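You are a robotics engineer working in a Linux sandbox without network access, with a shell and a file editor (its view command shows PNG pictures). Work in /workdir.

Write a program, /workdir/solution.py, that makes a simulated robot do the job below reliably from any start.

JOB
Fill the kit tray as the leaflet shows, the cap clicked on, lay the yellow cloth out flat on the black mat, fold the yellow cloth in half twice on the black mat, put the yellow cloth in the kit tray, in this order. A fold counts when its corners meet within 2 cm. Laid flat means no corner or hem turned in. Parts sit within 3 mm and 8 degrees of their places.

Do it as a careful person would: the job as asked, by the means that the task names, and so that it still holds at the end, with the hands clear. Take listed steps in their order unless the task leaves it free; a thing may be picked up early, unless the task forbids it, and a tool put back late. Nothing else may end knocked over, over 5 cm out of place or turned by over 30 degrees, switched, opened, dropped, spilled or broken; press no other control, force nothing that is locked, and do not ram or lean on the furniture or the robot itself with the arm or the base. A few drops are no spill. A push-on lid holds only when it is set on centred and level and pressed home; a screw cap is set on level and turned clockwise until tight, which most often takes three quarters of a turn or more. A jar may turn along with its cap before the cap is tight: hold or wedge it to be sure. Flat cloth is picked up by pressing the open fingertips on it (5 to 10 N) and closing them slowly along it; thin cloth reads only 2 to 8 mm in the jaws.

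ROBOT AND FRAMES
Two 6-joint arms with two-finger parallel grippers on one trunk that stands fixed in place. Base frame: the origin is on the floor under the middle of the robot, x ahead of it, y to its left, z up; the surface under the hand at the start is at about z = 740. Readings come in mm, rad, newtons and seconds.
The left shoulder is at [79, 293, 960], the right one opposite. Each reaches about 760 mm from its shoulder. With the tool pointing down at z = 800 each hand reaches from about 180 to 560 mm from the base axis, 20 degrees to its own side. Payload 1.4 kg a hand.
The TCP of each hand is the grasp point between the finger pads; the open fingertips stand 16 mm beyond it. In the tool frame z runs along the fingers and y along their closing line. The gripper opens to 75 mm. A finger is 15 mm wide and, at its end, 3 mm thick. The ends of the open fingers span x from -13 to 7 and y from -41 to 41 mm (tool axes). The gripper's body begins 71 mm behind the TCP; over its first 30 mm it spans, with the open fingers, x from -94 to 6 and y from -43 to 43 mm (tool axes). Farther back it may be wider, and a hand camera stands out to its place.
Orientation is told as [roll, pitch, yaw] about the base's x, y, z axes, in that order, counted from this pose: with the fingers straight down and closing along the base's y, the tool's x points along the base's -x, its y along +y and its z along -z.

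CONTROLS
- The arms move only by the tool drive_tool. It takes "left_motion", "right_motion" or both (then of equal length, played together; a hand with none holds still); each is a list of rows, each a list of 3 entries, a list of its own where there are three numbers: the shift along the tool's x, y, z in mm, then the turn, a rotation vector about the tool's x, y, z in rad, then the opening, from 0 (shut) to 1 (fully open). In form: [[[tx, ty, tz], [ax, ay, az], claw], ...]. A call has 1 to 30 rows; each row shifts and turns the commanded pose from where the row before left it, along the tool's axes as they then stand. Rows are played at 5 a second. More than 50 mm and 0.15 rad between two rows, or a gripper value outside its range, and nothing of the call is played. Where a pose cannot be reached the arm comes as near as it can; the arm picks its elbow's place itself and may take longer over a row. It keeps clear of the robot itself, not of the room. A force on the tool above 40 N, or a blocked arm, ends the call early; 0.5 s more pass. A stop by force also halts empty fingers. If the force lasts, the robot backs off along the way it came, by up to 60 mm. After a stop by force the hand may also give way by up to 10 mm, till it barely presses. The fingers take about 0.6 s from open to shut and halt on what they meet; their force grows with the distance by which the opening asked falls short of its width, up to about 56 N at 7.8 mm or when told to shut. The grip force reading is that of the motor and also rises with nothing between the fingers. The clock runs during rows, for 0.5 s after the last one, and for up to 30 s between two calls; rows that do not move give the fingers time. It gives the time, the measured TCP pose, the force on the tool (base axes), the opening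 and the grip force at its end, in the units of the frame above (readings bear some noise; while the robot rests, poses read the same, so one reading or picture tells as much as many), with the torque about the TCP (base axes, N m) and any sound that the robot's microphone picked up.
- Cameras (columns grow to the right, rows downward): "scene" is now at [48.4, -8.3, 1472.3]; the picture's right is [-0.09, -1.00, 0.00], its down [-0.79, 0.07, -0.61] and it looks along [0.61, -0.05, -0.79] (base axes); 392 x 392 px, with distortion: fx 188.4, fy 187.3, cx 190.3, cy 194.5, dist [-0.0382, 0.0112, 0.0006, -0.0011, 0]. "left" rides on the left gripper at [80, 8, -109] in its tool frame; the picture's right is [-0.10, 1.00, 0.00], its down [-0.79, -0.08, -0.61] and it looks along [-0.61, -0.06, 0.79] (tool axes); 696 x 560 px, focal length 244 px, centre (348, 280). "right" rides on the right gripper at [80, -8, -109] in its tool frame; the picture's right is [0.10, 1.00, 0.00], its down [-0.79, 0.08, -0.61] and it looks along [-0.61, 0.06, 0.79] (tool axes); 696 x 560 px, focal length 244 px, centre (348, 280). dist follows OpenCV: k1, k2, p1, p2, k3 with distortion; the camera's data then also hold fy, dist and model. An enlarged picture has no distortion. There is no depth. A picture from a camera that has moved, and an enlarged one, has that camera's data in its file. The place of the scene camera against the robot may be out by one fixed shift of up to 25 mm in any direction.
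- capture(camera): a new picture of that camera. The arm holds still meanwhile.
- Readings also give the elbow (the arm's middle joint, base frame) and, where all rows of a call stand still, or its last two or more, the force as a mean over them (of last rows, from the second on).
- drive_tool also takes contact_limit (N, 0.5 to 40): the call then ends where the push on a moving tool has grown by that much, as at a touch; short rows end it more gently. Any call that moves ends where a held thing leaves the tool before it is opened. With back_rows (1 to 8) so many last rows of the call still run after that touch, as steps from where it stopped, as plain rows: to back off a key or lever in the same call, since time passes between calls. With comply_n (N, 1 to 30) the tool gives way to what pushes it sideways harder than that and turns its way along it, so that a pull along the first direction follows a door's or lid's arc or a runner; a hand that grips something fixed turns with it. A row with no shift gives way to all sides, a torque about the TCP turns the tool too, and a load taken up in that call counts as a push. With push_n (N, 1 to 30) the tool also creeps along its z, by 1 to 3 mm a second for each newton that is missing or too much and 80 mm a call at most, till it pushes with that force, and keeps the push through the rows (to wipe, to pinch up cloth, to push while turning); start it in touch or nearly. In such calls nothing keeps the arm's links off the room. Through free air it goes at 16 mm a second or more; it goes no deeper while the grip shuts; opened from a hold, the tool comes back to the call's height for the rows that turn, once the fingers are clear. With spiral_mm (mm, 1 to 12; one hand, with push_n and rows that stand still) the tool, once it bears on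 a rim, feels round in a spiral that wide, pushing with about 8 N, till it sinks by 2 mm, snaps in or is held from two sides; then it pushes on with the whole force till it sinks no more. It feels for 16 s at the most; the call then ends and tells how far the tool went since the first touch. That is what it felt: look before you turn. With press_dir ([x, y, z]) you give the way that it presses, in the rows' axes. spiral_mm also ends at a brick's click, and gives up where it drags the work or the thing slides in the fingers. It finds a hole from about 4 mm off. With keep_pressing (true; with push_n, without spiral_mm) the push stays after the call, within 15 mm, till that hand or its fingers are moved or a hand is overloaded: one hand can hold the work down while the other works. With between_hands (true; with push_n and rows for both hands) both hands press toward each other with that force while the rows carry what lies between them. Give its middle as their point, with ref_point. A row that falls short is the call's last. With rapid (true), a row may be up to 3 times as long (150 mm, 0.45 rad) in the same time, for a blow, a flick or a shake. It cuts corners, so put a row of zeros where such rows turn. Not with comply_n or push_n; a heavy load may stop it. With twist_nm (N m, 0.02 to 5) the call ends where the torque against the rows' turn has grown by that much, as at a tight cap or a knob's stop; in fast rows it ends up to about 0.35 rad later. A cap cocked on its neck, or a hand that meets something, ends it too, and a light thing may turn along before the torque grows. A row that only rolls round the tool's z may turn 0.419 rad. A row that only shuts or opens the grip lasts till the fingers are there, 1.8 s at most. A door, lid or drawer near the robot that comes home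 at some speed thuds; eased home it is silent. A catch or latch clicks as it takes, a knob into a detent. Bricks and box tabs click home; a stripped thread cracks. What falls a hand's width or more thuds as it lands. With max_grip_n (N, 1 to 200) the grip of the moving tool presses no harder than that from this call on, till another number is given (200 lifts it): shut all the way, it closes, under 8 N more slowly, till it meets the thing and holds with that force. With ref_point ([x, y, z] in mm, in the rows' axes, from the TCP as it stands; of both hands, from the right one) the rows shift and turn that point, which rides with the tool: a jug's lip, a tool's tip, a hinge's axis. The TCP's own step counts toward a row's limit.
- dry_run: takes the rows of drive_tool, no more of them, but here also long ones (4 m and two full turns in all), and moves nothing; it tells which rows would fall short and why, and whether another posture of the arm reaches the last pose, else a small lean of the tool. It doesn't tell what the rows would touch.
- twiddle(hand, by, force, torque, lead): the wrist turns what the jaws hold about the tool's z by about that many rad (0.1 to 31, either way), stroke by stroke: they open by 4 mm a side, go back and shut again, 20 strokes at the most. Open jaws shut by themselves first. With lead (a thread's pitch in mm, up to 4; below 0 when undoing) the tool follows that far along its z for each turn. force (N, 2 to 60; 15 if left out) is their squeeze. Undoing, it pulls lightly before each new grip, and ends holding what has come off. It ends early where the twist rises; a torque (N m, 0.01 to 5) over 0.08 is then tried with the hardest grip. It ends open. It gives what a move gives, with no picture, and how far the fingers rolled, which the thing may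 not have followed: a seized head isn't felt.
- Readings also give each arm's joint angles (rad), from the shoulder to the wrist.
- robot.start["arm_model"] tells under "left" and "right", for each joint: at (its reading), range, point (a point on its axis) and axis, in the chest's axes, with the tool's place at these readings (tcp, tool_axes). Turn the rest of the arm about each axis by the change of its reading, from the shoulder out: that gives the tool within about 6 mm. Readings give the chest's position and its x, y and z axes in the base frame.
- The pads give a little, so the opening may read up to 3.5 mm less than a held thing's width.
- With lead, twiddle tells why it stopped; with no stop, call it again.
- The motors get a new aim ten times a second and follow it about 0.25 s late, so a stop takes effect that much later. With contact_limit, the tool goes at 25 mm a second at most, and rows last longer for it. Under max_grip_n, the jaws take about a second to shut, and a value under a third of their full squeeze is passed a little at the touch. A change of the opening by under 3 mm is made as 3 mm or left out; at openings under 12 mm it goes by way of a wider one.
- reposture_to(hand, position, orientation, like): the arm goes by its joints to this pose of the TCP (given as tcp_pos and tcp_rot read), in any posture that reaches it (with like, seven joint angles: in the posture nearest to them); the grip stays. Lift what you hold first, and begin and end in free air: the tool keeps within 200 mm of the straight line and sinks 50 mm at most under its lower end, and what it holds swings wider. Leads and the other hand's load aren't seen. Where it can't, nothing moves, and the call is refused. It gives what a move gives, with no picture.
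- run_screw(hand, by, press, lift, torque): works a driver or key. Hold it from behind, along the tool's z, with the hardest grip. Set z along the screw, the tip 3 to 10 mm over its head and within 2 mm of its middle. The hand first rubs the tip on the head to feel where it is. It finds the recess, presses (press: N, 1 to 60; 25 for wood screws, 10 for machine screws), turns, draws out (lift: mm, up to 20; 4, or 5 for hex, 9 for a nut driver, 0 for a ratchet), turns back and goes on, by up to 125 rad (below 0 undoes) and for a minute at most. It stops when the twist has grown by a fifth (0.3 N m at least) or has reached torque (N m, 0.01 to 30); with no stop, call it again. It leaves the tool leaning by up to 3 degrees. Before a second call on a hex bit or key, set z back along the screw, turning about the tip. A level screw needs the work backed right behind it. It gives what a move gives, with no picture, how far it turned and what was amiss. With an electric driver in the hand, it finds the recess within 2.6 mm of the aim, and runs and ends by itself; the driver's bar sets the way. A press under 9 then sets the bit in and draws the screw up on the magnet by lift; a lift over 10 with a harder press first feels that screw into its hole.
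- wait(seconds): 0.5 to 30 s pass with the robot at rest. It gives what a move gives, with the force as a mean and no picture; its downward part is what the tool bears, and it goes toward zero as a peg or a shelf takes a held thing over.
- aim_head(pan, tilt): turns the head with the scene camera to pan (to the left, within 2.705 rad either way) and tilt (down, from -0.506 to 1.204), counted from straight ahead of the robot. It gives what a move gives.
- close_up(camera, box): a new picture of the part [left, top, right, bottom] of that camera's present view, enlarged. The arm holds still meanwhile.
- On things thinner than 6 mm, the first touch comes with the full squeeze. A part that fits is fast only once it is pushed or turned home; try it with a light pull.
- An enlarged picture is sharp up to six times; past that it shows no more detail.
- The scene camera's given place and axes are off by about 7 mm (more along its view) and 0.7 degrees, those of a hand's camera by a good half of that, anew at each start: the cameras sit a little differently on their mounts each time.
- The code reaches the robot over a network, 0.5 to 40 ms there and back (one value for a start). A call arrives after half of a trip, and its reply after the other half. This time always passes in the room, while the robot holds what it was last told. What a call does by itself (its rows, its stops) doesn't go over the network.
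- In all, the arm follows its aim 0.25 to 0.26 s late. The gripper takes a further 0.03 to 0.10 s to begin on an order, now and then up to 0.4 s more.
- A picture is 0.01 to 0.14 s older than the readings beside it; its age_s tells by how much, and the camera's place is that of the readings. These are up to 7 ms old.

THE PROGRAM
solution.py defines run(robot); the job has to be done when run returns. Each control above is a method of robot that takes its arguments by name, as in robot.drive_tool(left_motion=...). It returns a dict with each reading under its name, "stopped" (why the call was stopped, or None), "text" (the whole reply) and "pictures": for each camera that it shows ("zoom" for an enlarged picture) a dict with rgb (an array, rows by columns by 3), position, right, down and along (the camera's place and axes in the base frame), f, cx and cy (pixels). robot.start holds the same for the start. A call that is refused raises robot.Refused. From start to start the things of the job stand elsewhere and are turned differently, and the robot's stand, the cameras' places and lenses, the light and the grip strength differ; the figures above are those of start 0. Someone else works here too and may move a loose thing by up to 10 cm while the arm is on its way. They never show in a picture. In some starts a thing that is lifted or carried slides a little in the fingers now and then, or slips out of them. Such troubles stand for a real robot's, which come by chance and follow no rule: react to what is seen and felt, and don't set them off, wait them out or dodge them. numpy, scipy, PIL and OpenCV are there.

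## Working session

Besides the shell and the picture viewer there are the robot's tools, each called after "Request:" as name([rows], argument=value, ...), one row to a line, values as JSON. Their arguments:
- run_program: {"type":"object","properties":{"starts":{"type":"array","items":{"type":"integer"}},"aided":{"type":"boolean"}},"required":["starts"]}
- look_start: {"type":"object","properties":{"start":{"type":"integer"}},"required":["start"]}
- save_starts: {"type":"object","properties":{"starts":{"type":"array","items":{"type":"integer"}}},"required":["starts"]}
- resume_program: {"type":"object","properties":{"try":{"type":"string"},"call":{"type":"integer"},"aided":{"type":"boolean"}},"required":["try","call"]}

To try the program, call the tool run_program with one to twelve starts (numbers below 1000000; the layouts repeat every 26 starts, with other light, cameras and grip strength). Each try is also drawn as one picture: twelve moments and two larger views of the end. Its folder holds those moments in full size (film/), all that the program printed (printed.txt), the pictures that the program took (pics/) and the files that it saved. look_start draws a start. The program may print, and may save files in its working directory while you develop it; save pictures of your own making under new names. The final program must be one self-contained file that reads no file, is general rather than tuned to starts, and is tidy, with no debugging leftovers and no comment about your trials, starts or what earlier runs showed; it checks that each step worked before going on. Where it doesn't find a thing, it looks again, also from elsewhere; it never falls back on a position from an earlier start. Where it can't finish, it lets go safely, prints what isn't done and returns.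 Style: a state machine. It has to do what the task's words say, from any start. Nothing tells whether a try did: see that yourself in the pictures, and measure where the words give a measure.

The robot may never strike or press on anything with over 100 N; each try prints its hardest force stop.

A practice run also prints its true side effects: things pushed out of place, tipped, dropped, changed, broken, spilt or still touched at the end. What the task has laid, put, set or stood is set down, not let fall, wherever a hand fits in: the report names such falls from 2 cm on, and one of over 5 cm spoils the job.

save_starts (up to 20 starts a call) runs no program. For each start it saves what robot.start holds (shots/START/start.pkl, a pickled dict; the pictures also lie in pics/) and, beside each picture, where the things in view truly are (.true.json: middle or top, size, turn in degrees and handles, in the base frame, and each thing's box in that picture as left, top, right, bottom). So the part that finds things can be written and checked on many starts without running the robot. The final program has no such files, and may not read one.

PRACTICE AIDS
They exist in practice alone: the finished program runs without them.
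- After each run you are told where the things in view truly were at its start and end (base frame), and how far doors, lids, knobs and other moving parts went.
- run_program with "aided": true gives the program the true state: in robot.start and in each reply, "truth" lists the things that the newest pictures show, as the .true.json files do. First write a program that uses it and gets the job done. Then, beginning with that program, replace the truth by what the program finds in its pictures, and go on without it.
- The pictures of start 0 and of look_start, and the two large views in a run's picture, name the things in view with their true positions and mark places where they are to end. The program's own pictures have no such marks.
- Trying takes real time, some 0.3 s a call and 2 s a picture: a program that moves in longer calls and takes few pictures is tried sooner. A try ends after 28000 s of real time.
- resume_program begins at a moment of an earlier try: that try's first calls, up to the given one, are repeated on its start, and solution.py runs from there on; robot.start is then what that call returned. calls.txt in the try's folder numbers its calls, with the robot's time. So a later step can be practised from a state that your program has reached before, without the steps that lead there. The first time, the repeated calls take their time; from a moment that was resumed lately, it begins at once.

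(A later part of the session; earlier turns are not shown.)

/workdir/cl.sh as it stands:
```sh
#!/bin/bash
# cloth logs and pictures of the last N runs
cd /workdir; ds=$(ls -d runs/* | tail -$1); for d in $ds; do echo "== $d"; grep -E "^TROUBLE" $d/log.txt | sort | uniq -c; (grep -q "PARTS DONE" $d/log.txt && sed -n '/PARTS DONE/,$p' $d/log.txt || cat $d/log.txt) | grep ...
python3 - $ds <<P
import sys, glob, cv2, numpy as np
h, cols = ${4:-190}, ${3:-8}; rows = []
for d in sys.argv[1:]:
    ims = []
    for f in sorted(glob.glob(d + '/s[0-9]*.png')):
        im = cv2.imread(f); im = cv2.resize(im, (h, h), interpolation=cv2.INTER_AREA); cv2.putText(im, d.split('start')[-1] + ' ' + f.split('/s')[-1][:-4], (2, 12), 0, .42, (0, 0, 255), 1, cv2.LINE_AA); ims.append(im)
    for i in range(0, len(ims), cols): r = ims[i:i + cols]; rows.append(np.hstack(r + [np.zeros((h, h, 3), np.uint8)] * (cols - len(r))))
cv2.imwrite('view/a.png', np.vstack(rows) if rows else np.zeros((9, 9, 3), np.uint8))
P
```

Request:
resume_program(try="133_start55", call=342, aided=true)

```text
start 55: the program ran to its end; ended at 802 s after 251 calls; force stops 1, the hardest at 40 N; side effects: care cloth is still touched; picture: runs/153_start55/film.png
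truly, at the start (base frame, mm): screen spray middle [361.0, -264.0, 784.0], turned 113.0 degrees; dust brush middle [406.0, -421.0, 776.0], turned 57.0 degrees; swab tube middle [492.0, -264.0, 773.0], turned 162.0 degrees; spray cap middle [584.0, -208.0, 753.0], turned -31.0 degrees; yellow cloth middle [455.0, 75.0, 757.0], its own corners [[552.0, 140.0, 741.0], [493.0, 66.0, 741.0], [445.0, -36.0, 741.0], [396.0, 139.0, 709.0]], 34% lying open; black mat top [344.0, -182.0, 740.0], turned -135.0 degrees; kit tray top [636.0, -64.0, 744.0], turned -135.0 degrees; face plate middle [258.0, -569.0, 755.0], turned -135.0 degrees; thumb nut middle [283.0, -431.0, 745.0], turned -135.0 degrees; panel rest middle [258.0, -569.0, 746.0], turned -135.0 degrees; thumb nut middle [320.0, -468.0, 745.0], turned -135.0 degrees; thumb nut middle [356.0, -505.0, 745.0], turned -135.0 degrees; thumb nut middle [393.0, -542.0, 745.0], turned -135.0 degrees; encoder knob middle [375.0, -644.0, 747.0], turned -135.0 degrees; terminal case middle [134.0, -693.0, 766.0], turned -135.0 degrees; encoder knob middle [332.0, -686.0, 747.0], turned -135.0 degrees
truly, at the end (base frame, mm): screen spray middle [764.0, -24.0, 787.0], turned 105.0 degrees; dust brush middle [722.0, 18.0, 780.0], turned 38.0 degrees; swab tube middle [684.0, 58.0, 777.0], turned 124.0 degrees; spray cap middle [764.0, -24.0, 823.0], turned -36.0 degrees; yellow cloth middle [351.0, -183.0, 742.0], its own corners [[344.0, -361.0, 741.0], [184.0, -182.0, 741.0], [361.0, -4.0, 747.0], [524.0, -193.0, 741.0]], 95% lying open; black mat top [344.0, -182.0, 740.0], turned -135.0 degrees; kit tray top [637.0, -69.0, 744.0], turned -136.0 degrees; kit tray middle [659.0, -47.0, 755.0], turned -136.0 degrees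; care kit leaflet middle [761.0, -311.0, 873.0], turned -122.0 degrees; face plate middle [258.0, -569.0, 755.0], turned -135.0 degrees
```

```bash
cd /workdir; ./cl.sh 3 "gap|^#|CRASH|Error|TROUBLE|stroke|grab" 10 190 150
```

```text
== runs/151_start43
#1 call 6 area 64664 sides [254. 251. 252. 252.] diag [357. 356.] nicks [ 1.8  1.3  0.5 17.4] bulge 2.5
   stroke True ((0.26),[(([  93.,-124.]),([-43., 42.])),(([-79., 43.]),([-43., 42.]))])
#2 call 29 area 64920 sides [252. 251. 251. 255.] diag [356. 358.] nicks [2.2 0.7 0.5 7.7] bulge 4.0
   stroke False ((0.37),[(([-155., 115.]),([ 42.,-40.])),(([  75.,-103.]),([ 38.,-47.]))])
#3 call 47 area 65199 sides [255. 247. 251. 257.] diag [356. 358.] nicks [2.7 1.  0.6 3.6] bulge 3.9
== runs/152_start53
#1 call 6 area 62834 sides [254. 263. 251. 233.] diag [343. 364.] nicks [27.6  9.1  1.3  2.3] bulge 5.0
   stroke True ((0.01),[(([62.,71.]),([-57.,-57.])),(([-94.,-84.]),([-57.,-57.]))])
#2 call 26 area 64793 sides [244. 254. 258. 250.] diag [358. 354.] nicks [2.3 7.4 0.7 1.4] bulge 4.2
   stroke False ((0.11),[(([-158.,  37.]),([63.,58.])),(([  39.,-138.]),([56.,43.]))])
#3 call 41 area 63393 sides [244. 251. 253. 249.] diag [341. 363.] nicks [0.4 2.5 2.2 3.6] bulge 3.6
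   stroke False ((0.0),[(([ 96.,107.]),([17., 6.])),(([-110.,-112.]),([-3.,-0.]))])
#4 call 57 area 66253 sides [255. 254. 256. 254.] diag [358. 363.] nicks [1.7 1.3 1.6 2.8] bulge 1.4
== runs/153_start55
      2 TROUBLE a hand was stopped on its way: None
      1 TROUBLE a hand was stopped on its way: stopped in row 3 (right hand): the force on the tool passed its limit at 40 N (the readings are from after the stop); the commanded pose is now the measured one
#1 call 6 area 20874 sides [198. 127.  60. 238.] diag [269. 147.] nicks [18.3  2.8 23.2  5.9] bulge 49.1
   grab ((0.1),(0.39),210,([-65.,380.]),([-36.,172.]))
   gaps 3.0 2.3 width 125 span 154 turn 1.66 lane [20. 38.] 0.8 (1,280) [42.0,42.0]
#2 call 41 area 29749 sides [282. 158. 101. 184.] diag [225. 248.] nicks [0.4 5.1 0.2 8.9] bulge 40.9
   grab ((0.28),(0.42),238,([-124., 151.]),([ 42.,-20.]))
   gaps 2.2 2.3 width 151 span 154 turn 0.79 lane [20. -0.] 0.8 (-1,280) [42.0,42.0]
#3 call 80 area 64173 sides [250. 246. 254. 253.] diag [360. 349.] nicks [ 0.4  1.8  2.8 12.5] bulge 2.9
   stroke True ((0.01),[(([ 112.,-108.]),([-1.,50.])),(([-64., 70.]),([-1.,50.]))])
#4 call 100 area 64690 sides [256. 249. 248. 254.] diag [358. 354.] nicks [ 0.4  2.8  1.8 13. ] bulge 3.7
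   stroke True ((0.0),[(([ 77.,-76.]),([ 0.,51.])),(([-96.,103.]),([ 0.,51.]))])
#5 call 118 area 64426 sides [256. 249. 249. 250.] diag [357. 354.] nicks [ 1.   3.3  0.1 12.5] bulge 3.4
   stroke True ((0.0),[(([ 42.,-44.]),([ 0.,50.])),(([-131., 136.]),([ 0.,50.]))])
#6 call 136 area 55343 sides [226. 251. 217. 242.] diag [324. 339.] nicks [ 1.7  3.5  5.6 13.4] bulge 7.9
   grab ((0.04),(0.51),242,([ 46.,195.]),([ 14.,-45.]))
   gaps 2.0 2.3 width 141 span 154 turn 1.62 lane [20. 38.] 0.8 (1,280) [42.0,42.0]
TROUBLE a hand was stopped on its way: None
#7 call 173 area 29637 sides [115. 260. 167. 184.] diag [275. 244.] nicks [11.3  7.8 26.1  5.8] bulge 13.7
   grab ((0.23),(0.54),247,([-80.,152.]),([-38.,-92.]))
   gaps 2.3 2.2 width 148 span 154 turn 1.5 lane [20. -0.] 0.8 (-1,280) [42.0,42.0]
TROUBLE a hand was stopped on its way: None
#8 call 203 area 29346 sides [101. 227. 177. 202.] diag [260. 244.] nicks [10.2  0.5 20.   6.1] bulge 10.1
   grab ((0.08),(0.21),223,([-94.,139.]),([-62.,-81.]))
   gaps 2.4 2.0 width 132 span 154 turn 1.56 lane [ 0. 20.] 0.8 (-1,330) [42.0,42.0]
#9 call 240 area 62013 sides [251. 242. 250. 246.] diag [342. 357.] nicks [ 1.5  1.  15.5  0.4] bulge 9.8
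   stroke True ((0.49),[(([-90.,-74.]),([56.,-4.])),(([96.,83.]),([56.,-4.]))])
TROUBLE a hand was stopped on its way: stopped in row 3 (right hand): the force on the tool passed its limit at 40 N (the readings are from after the 
CRASH olution.py",line 2901,in run
```

View /workdir/view/a.png

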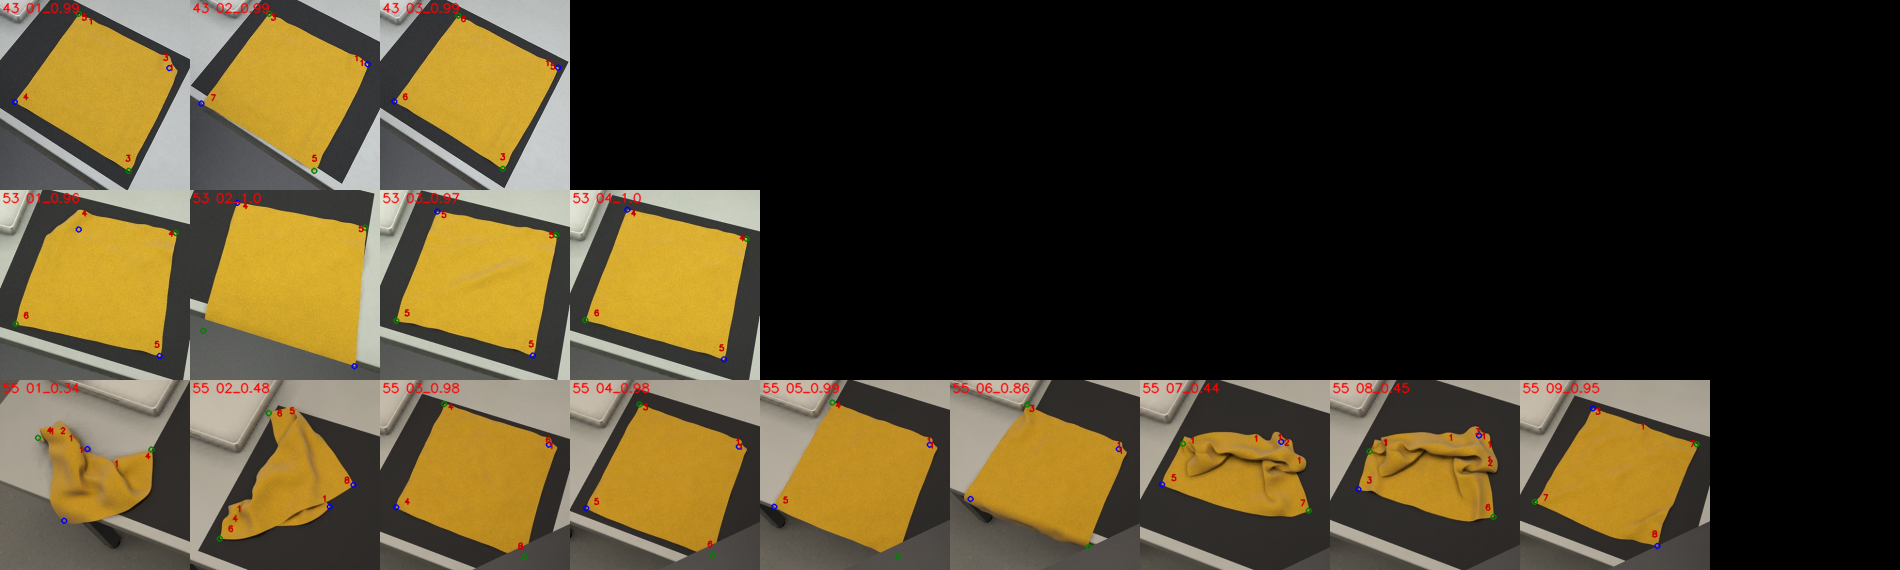

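```bash
cd /workdir; grep -i "reach\|stopped" runs/153_start55/spy.txt | sed 's/| stops so far[^[]*//' | cut -c1-330; tail -9 runs/153_start55/spy.txt | cut -c1-250; grep "truth" runs/153_start55/log.txt | sed -n 3,6p
```

```text
159 660.2 drive_tool {'left_motion': 22, 'right_motion': 22}  left hand out of reach, approached as far as the arm can: row 8 (row 8: the arm would meet the other arm; short by 7.0 mm and 0.035 rad) [[434.4, -103.6, 937.1], 2.0, [8.2, -10.2, 2.7], [368.9, -210.6, 940.0], 2.3, [-4.1, -0.7, -1.6]]
160 661.1 drive_tool {'right_motion': 14, 'left_motion': 14}  right hand out of reach, approached as far as the arm can: row 1 (row 1: the arm would meet the other arm; short by 1.0 mm and 0.052 rad) [[433.3, -106.7, 941.7], 2.0, [0.7, -1.8, 0.1], [369.3, -210.6, 940.6], 2.3, [-3.9, -0.8, -2.1]]
190 707.5 drive_tool {'right_motion': 1}  right hand out of reach, approached as far as the arm can: row 1 (row 1: the arm would meet the other arm; short by 5.0 mm and 0.017 rad) [[264.3, -169.0, 758.5], 2.2, [-0.7, -0.3, -1.2]]
191 708.5 drive_tool {'left_motion': 4, 'right_motion': 4}  right hand out of reach, approached as far as the arm can: row 2 (row 2: the arm would meet the other arm; short by 14.0 mm and 0.0 rad) [[365.0, -70.3, 795.7], 2.3, [0.2, 0.5, -2.7], [265.1, -168.9, 779.4], 2.2, [0.5, -0.5, -2.5]]
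214 739.1 drive_tool {'right_motion': 2}  right hand out of reach, approached as far as the arm can: row 2 (row 2: the arm would meet the other arm; short by 4.0 mm and 0.0 rad) [[260.5, -158.4, 807.3], 42.0, [-0.4, -1.7, 1.1]]
219 744.9 drive_tool {'left_motion': 8, 'right_motion': 8}  left hand out of reach, approached as far as the arm can: row 4 (row 4: the arm would meet the other arm; short by 5.0 mm and 0.0 rad) [[357.3, -62.2, 765.9], 2.4, [2.4, -0.8, -0.8], [256.3, -154.4, 757.0], 23.8, [0.5, -0.9, 5.2]]
220 745.7 drive_tool {'right_motion': 1}  right hand out of reach, approached as far as the arm can: row 1 (row 1: the arm would meet the other arm; short by 22.0 mm and 0.035 rad) [[256.0, -154.3, 756.9], 2.0, [-0.5, 0.8, 5.0]]
247 800.1 drive_tool {'right_motion': 3, 'left_motion': 3} stopped in row 3 (right hand): the force on the tool passed its limit at 40 N (the readings are from after the stop); the commanded pose is now the measured one stops so far: 1, the hardest at 40 N | stopped in row 3 (right hand): the force on the tool passed its limit a
241 793.2 drive_tool {'right_motion': 30, 'left_motion': 30}   [[584.2, 92.7, 885.0], 0.0, [2.1, -1.4, 1.5], [215.7, -178.4, 796.9], 0.0, [-0.2, -0.8, 1.4]]
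242 795.7 drive_tool {'right_motion': 10, 'left_motion': 10}   [[466.6, -192.3, 827.8], 0.0, [-4.5, 5.9, -1.0], [215.5, -178.5, 796.9], 0.0, [-0.5, 0.2, 0.1]]
243 796.9 drive_tool {'right_motion': 3, 'left_motion': 3}   [[467.9, -194.4, 784.0], 0.0, [0.1, 0.1, 1.7], [214.9, -179.4, 757.3], 0.0, [-1.7, -1.3, 9.0]]
244 797.6 drive_tool {'right_motion': 1, 'left_motion': 1}   [[461.8, -197.8, 780.1], 0.0, [4.6, -4.1, 0.2], [214.7, -178.4, 758.2], 0.0, [-0.9, -2.4, -1.6]]
245 798.4 drive_tool {'right_motion': 1}   [[219.7, -171.4, 761.9], 0.0, [1.7, 1.6, -3.7]]
246 799.1 drive_tool {'right_motion': 1}   [[223.1, -167.5, 768.8], 0.0, [-0.3, -0.5, -2.4]]
247 800.1 drive_tool {'right_motion': 3, 'left_motion': 3} stopped in row 3 (right hand): the force on the tool passed its limit at 40 N (the readings are from after the stop); the commanded pose is now the measured one stops so far: 1, the hardest a
248 800.8 reposture_to {'hand': 'left', 'position': [460.5987536390004, -196.69911131178515, 776.100230879999], 'orientation': [-0.65400327831133, -0.48300020782158337, 0.19900067975981517], 'like': [0.8425155930333897, 1.1254210889198466, 0.0, 1.129
249 801.6 reposture_to {'hand': 'right', 'position': [218.29999326877203, -172.09990811713365, 758.0997175128845], 'orientation': [0.00500037688621191, -0.013999330325939363, 1.2039999361858973], 'like': [0.7638386810655938, 0.319797589878819, 0.0, 2
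  truth [[-109, -140, 1], [-104, 111, 1], [144, 117, 5], [126, -122, 1]] top 8.0 open 0.98
  truth [[-139, -108, 1], [-140, 146, 1], [113, 147, 5], [91, -91, 1]] top 7.0 open 0.98
  truth [[-177, -73, 1], [-174, 181, 0], [79, 178, 5], [56, -57, 1]] top 6.0 open 0.99
  truth [[-173, -36, -44], [-173, 214, -26], [46, 193, 9], [18, -27, 1]] top 21.0 open 0.86
```

```bash
cd /workdir; wc -l src/*.py dev/*.py; cat src/60_cloth_moves.py
```

```text
    25 src/00_head.py
   279 src/10_geometry.py
   294 src/20_arm.py
   386 src/30_rig.py
   247 src/40_tray.py
   123 src/55_cloth_sight.py
   118 src/58_bench.py
   353 src/59_parts.py
   272 src/60_cloth_moves.py
   207 src/61_spreading.py
   310 src/62_folding.py
   194 src/80_job.py
    27 dev/c0.py
    15 dev/c1.py
     3 dev/c2.py
    35 dev/c3.py
    75 dev/c4.py
   167 dev/c5.py
    77 dev/c6.py
    45 dev/c7.py
    26 dev/cal.py
    79 dev/core0.py
    46 dev/dbg.py
    12 dev/e1.py
    16 dev/e2.py
    14 dev/e3.py
    46 dev/f0.py
     6 dev/j0.py
    34 dev/k1.py
    22 dev/k2.py
    10 dev/p0.py
    12 dev/p1.py
    13 dev/p2.py
    19 dev/p3.py
    20 dev/p4.py
     9 dev/p5.py
    21 dev/u1.py
     7 dev/y.py
  3664 total

# ---------------------------------------------------------------- handling cloth

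PINCH_GAP = 50.0
APART = 22.0                                # the least gap between the two arms


def tcp_for(tips, axes):
    """The TCP that puts the lowest point of the shut fingertips at tips."""
    return tips - axes @ [-3.0, 0.0, TIP] + UP * 10 * np.abs(axes[..., 2, :1])


def cheapest_pair(options):
    """The cost and the numbers of the cheapest among one or two arms' (costs, balls) that keep them apart, or None."""
    if min(len(costs) for costs, _ in options) == 0:
        return None
    if len(options) == 1:
        return options[0][0].min(), [options[0][0].argmin()]
    for count in (1, 12, 50):
        few = [np.argsort(costs)[np.unique((np.linspace(0, 1, count) ** 3 * (len(costs) - 1)).astype(int))] for costs, _ in options]
        (first, (ones, radii)), (second, (others, _)) = options
        gaps = ball_gap((ones[few[0], None], radii), (others[None, few[1]], radii))
        sums = np.where(gaps.reshape(*gaps.shape[:2], -1).min(-1) > APART, first[few[0], None] + second[few[1]], np.inf)
        if sums.min() < np.inf:
            return sums.min(), [numbers[i] for numbers, i in zip(few, np.unravel_index(sums.argmin(), sums.shape))]
    return None


class ClothHands:
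    """Pinches cloth and carries it along paths of the fingertips."""

    TURN, TILT, ROLL = grid(np.arange(-4, 5) * 0.2, np.arange(-9, 13) * 0.1, np.arange(-4, 5) * 0.24)
    SWIVELS = Rotation.from_euler("ZXY", np.stack([TURN, ROLL, -TILT], -1)).as_matrix()

    def __init__(self, rig):
        self.rig = rig
        self.yaw, self.axes, self.bite = {}, {}, {}
        self.holding = set()

    def tip(self, arm):
        position, axes = arm.goal
        return position - tcp_for(np.zeros(3), axes)

    def postures(self, arm, xy, closing, leeway, senses):
        """The costs, yaws and axes of the ways to pinch at xy with the jaws shutting along the line closing."""
        out = heading(xy - arm.base)
        offs = np.arange(-int(leeway / 0.1), int(leeway / 0.1) + 1) * 0.1
        yaws = heading(closing) + np.concatenate([offs + sense * np.pi / 2 for sense in senses])
        yaw, tilt = grid(out + wrap(yaws - out), np.arange(-0.5, 0.96, 0.05))
        axes = hand_axes(yaw, tilt)
        stations = at(xy), at(xy, 60), at(xy + towards(out) * 25, 50), at(xy - towards(out) * 15, 50)
        good = np.all([self.rig.allows(arm, tcp_for(tip, axes), axes) for tip in stations], 0)
        cost = 0.5 * np.abs(tilt) + 0.1 * (yaw - out) ** 2 + 4 * (towards(yaw) @ closing) ** 2
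        return cost[good], yaw[good], axes[good]

    def plan(self, spots, closings, leeway=0.0, senses=(1, -1)):
        """The cost and each hand's (yaw, axes) for pinching at {arm: xy}, or None."""
        ways = {arm: self.postures(arm, xy, closings[arm], leeway, senses) for arm, xy in spots.items()}
        best = cheapest_pair([(cost, arm.balls(tcp_for(at(spots[arm]), axes), axes)) for arm, (cost, _, axes) in ways.items()])
        return best and (best[0], {arm: (ways[arm][1][i], ways[arm][2][i]) for arm, i in zip(ways, best[1])})

    def pose(self, arm, xy, height):
        return tcp_for(at(xy, height), self.axes[arm]), self.axes[arm]

    def slide(self, strokes, push, gaps=None, rows=7, others=None):
        """Press the fingertips on the bench and draw them along {arm: (from, to)} while the jaws go through gaps."""
        paths = dict(others or {})
        for arm, (start, end) in strokes.items():
            touches = self.rig.joint_path(arm, [self.pose(arm, xy, 2) for xy in np.linspace(start, end, rows + 1)])
            paths[arm] = [q + arm.give(q, -UP * push) for q in touches]
        claws = None if gaps is None else dict.fromkeys(strokes, np.linspace(*gaps, rows + 1) / FULL_GAP)
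        return self.rig.play(paths, claws)

    def shove_plan(self, tracks, turn):
        """The cost and the hands' axes for drawing fingertips along {arm: points} while they turn, or None.

        A hand that does it alone has its jaws open, so both of its fingertips must be level."""
        options, ways = [], {}
        for arm, points in tracks.items():
            out = np.arctan2(*(points - arm.base).T[::-1])
            swing, tilt = grid(np.arange(-6, 7) * 0.3, np.arange(0, 0.91, 0.15))
            axes = hand_axes(out.mean() + swing[:, None] + turn * np.linspace(-0.5, 0.5, len(points)), tilt[:, None],
                             out if len(tracks) == 2 else None)
            good = np.all([self.rig.allows(arm, tcp_for(at(points, h), axes), axes) for h in (0, 60)], (0, 2))
            ways[arm], some = axes[good], [0, len(points) // 2, -1]
            balls = arm.balls(tcp_for(at(points), axes[good])[:, some], axes[good][:, some])
            options.append(((0.5 * tilt + 0.1 * swing ** 2)[good], balls))
        best = cheapest_pair(options)
        return best and (best[0], {arm: ways[arm][i] for arm, i in zip(ways, best[1])})

    def shove(self, tracks, axes, push=4.0):
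        """Press the fingertips on the cloth and draw it along {arm: points}."""
        rig, starts = self.rig, {arm: points[0] for arm, points in tracks.items()}
        self.approach(starts, {arm: (0, axes[arm][0]) for arm in tracks}, 0 if len(tracks) == 2 else 64)
        self.hover(starts, 16)
        rig.settle(*starts, within=2.5)
        self.hover(starts, 2, step=6)
        self.slide({arm: (xy, xy) for arm, xy in starts.items()}, push, rows=1)
        aims = {arm: points[-1] for arm, points in tracks.items()}
        ends = {arm: aims[arm] + self.touch(arm) - starts[arm] for arm in tracks}
        touches = {arm: rig.joint_path(arm, zip(tcp_for(at(tracks[arm], 2), axes[arm]), axes[arm])) for arm in tracks}
        rig.play({arm: [q + arm.give(q, -UP * push) for q in touches[arm]] for arm in tracks})
        self.axes = {arm: axes[arm][-1] for arm in tracks}
        for _ in range(3):
            strokes = {arm: (xy, xy + ends[arm] - self.touch(arm)) for arm, xy in aims.items()}
            if max(norm(end - start) for start, end in strokes.values()) < 2:
                break
            self.slide(strokes, push, rows=1)
            aims = {arm: end for arm, (_, end) in strokes.items()}
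        ends = {arm: self.touch(arm) for arm in tracks}
        self.hover(ends, 4, step=50)
        self.hover(ends, 50)

    def touch(self, arm):
        """Where over the bench the fingertips are."""
        position, axes = arm.pose
        return (position - tcp_for(np.zeros(3), axes))[:2]

    def hover(self, spots, height, **options):
        self.follow({arm: [self.pose(arm, xy, height)] for arm, xy in spots.items()}, **options)

    def follow(self, goals, **options):
        if not self.rig.move(goals, **options):
            raise Trouble("a hand was stopped on its way: " + str(self.rig.reply["stopped"]))

    def adopt(self, ways):
        for arm, way in ways.items():
            self.yaw[arm], self.axes[arm] = way

    def approach(self, spots, ways, opening):
        self.adopt(ways)
        self.rig.swing({arm: self.rig.joint_path(arm, [self.pose(arm, xy, 60)])[0] for arm, xy in spots.items()},
                       claws=dict.fromkeys(spots, opening / FULL_GAP))

    def pinch(self, spots, opening, push=6.0, yielding=None):
        """Pinch the cloth at {arm: xy}, while a hand that holds it already gives slack; True if all hold it."""
        rig, still = self.rig, {arm: (xy, xy) for arm, xy in spots.items()}
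        self.hover(spots, 16, claws=dict.fromkeys(spots, opening / FULL_GAP))
        rig.settle(*spots, within=2.5)
        self.hover(spots, 2, step=6)
        self.slide(still, push, rows=2)
        self.holding |= set(spots)
        others = {}
        if yielding is not None:
            start = self.tip(yielding)[:2]
            slack = unit(next(iter(spots.values())) - start) * opening / 2
            others[yielding] = rig.joint_path(yielding, [self.pose(yielding, start + slack * min(i / 5, 1), 8) for i in range(1, 9)])
        if not self.slide(still, push, (opening, 0), others=others):
            rig.sync(*spots)
            self.slide(still, push, (0, 0), 4)
        self.hover(spots, 8, claws=dict.fromkeys(spots, 0))
        return self.holds(*spots)

    def take(self, arm, near, outward, opening=42.0, yielding=None):
        """With the hand hovering near it, pinch the point of the cloth that juts outward; True if it holds."""
        rig, other, axes = self.rig, self.rig.other(arm), self.axes[arm]
        for attempt in range(3):
            spots = pinch_spots(rig.hand_view(arm), near, outward, unit(axes[:2, 1]), opening)
            positions, turns = tcp_for(np.array([at(spots), at(spots, 55)]), axes), np.tile(axes, (2, len(spots), 1, 1))
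            good = rig.allows(arm, positions, turns, 0.05, 10)
            good &= ball_gap(arm.balls(positions, turns), other.balls(*other.goal)) > APART - 7
            if not good.all(0).any():
                return False
            spot = spots[good.all(0).argmax()]
            self.hover({arm: spot}, 50, claws={arm: opening / FULL_GAP})
            if self.pinch({arm: spot}, opening, yielding=yielding):
                self.bite[arm] = opening
                return True
            opening, near, yielding = opening + 10, spot, None
            self.hover({arm: spot}, 55, claws={arm: opening / FULL_GAP})
            self.holding.discard(arm)
        return False

    def spread(self, outward, opening=PINCH_GAP):
        """Let go by undoing the pinch: press on the cloth and draw the outer fingers along {arm: outward}."""
        self.axes = {arm: arm.goal[1] for arm in outward}
        spots = {arm: self.tip(arm)[:2] for arm in outward}
        ends = {}
        for arm, axes in self.axes.items():
            ends[arm] = spots[arm] + axes[:2, 1] * np.sign(axes[:2, 1] @ outward[arm]) * (opening / 2 + 5)
        self.hover(spots, 2, step=6)
        self.slide({arm: (xy, xy) for arm, xy in spots.items()}, 4, rows=2)
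        self.slide({arm: (spots[arm], ends[arm]) for arm in spots}, 4, (0, opening + 8))
        self.holding -= set(spots)
        self.hover(ends, 4)
        self.hover(ends, 50)

    def holds(self, *arms):
        return all(0.5 < arm.gap < 25 for arm in arms)

    def carry_axes(self, arm, tip, turn, last, level=False, trail=None):
        """The hand's possible axes with its fingertips at tip, what they cost in twist of the cloth, and the arm's balls."""
        axes = rot_z(self.yaw[arm] + turn) @ self.SWIVELS @ rot_z(-self.yaw[arm]) @ self.axes[arm]
        cost = self.TURN ** 2 + 0.5 * self.TILT ** 2 + 0.5 * self.ROLL ** 2
        if level and last:
            cost = np.where(self.ROLL == 0, cost + 8 * self.TURN ** 2, np.inf)
        if trail is not None:
            lean = self.ROLL * (left_of(towards(self.yaw[arm] + turn)) @ trail)
            cost = cost + 30 * (self.TURN ** 2 + self.TILT ** 2) + (0.75 - lean) * (0.5 + 4 * last)
        good = cost < np.inf
        good[good] = self.rig.allows(arm, tcp_for(tip, axes[good]), axes[good], 0.16, 13)
        for side, height in itertools.product((-28, 28), (2, 50)) if level and last else ():
            good[good] = self.rig.allows(arm, tcp_for(at(tip[:2] + axes[good, :2, 1] * side, height), axes[good]), axes[good], 0.05, 8)
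        return axes[good], cost[good], arm.balls(tcp_for(tip, axes[good]), axes[good])

    def carry_cost(self, paths, turns, **ending):
        """What it costs to take the hands, turned by turns, along {arm: points}; inf if they cannot go there."""
        stations, total = list(zip(*paths.values())), 0.0
        for i, turn in reversed(list(enumerate(np.broadcast_to(turns, len(stations))))):
            best = cheapest_pair([self.carry_axes(arm, tip, turn, i == len(stations) - 1, **ending)[1:]
                                  for arm, tip in zip(paths, stations[i])])
            if best is None:
                return np.inf
            total += best[0] / len(stations)
        return total

    def carry(self, paths, turn=0.0, step=20.0, **ending):
        """Take the fingertips along {arm: points} while the hands turn.

        Level ends with both fingertips equally high; with trail, the fingers lean that way to lay the ridge over."""
        points = np.array([[self.tip(arm)] + list(path) for arm, path in paths.items()])
        way = np.r_[0, np.cumsum(norm(np.diff(points, axis=1)).max(0) + 1e-6)]
        marks = np.concatenate([np.linspace(a, b, int((b - a) / 50) + 2)[1:] for a, b in zip(way, way[1:])])
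        tips = np.array([[np.interp(marks, way, values) for values in path.T] for path in points]).transpose(2, 0, 1)
        options, choices = [], []
        for mark, station in zip(marks, tips):
            options.append([self.carry_axes(arm, tip, turn * mark / way[-1], mark == marks[-1], **ending) for arm, tip in zip(paths, station)])
            best = cheapest_pair([option[1:] for option in options[-1]])
            if best is None:
                raise Trouble(f"the cloth cannot be carried to {np.round(station.mean(0))}")
            choices.append(best[1])
        goals = {}
        for k, arm in enumerate(paths):
            before, total, backs = arm.goal[1][None], np.zeros(1), []
            for option, choice in zip(options, choices):
                axes, cost, balls = option[k]
                if len(paths) == 2:
                    centres, radii = option[1 - k][2]
                    cost = cost + 100 * (ball_gap(balls, (centres[choice[1 - k]], radii)) <= APART)
                sums = total + 4 * (3 - axes.reshape(-1, 9) @ before.reshape(-1, 9).T)
                before, total = axes, sums.min(1) + cost
                backs.append(sums.argmin(1))
            index, goals[arm] = total.argmin(), []
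            for station, option, choice, back in list(zip(tips, options, choices, backs))[::-1]:
                choice[k], axes, index = index, option[k][0][index], back[index]
                goals[arm].insert(0, (tcp_for(station[k], axes), axes))
            self.yaw[arm], self.axes[arm] = self.yaw[arm] + turn, rot_z(turn) @ self.axes[arm]
        self.follow(goals, step=step)

    def withdraw(self, *arms):
        """Let go of a ridge that lies on its side: open a little and draw the fingers back."""
        self.rig.grip(dict.fromkeys(arms, 0.25), 3)
        self.holding -= set(arms)
        backs = {arm: (arm.goal[0] - arm.goal[1][:, 2] * 30, arm.goal[1]) for arm in arms}
        self.rig.move({arm: [back, (back[0] + UP * 50, back[1])] for arm, back in backs.items()}, step=10)

    def let_go(self):
        """Lower the cloth that the hands hold, over the mat if they can get there, and open them."""
        rig, tips = self.rig, {arm: self.tip(arm) for arm in self.holding}
        if not tips:
            return
        middle = np.mean(list(tips.values()), 0)
        for xy in (rig.mat.world(np.clip(rig.mat.local(middle), -60, 60)), middle[:2]):
            offset = at(xy, min(middle[2] - TABLE_Z, 30)) - middle
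            try:
                if middle[2] > TABLE_Z + 40:
                    self.carry({arm: [tip + offset * [1, 1, 0], tip + offset] for arm, tip in tips.items()})
                break
            except Trouble:
                continue
        rig.grip(dict.fromkeys(tips, 0.6), 5)
        self.holding = set()
```

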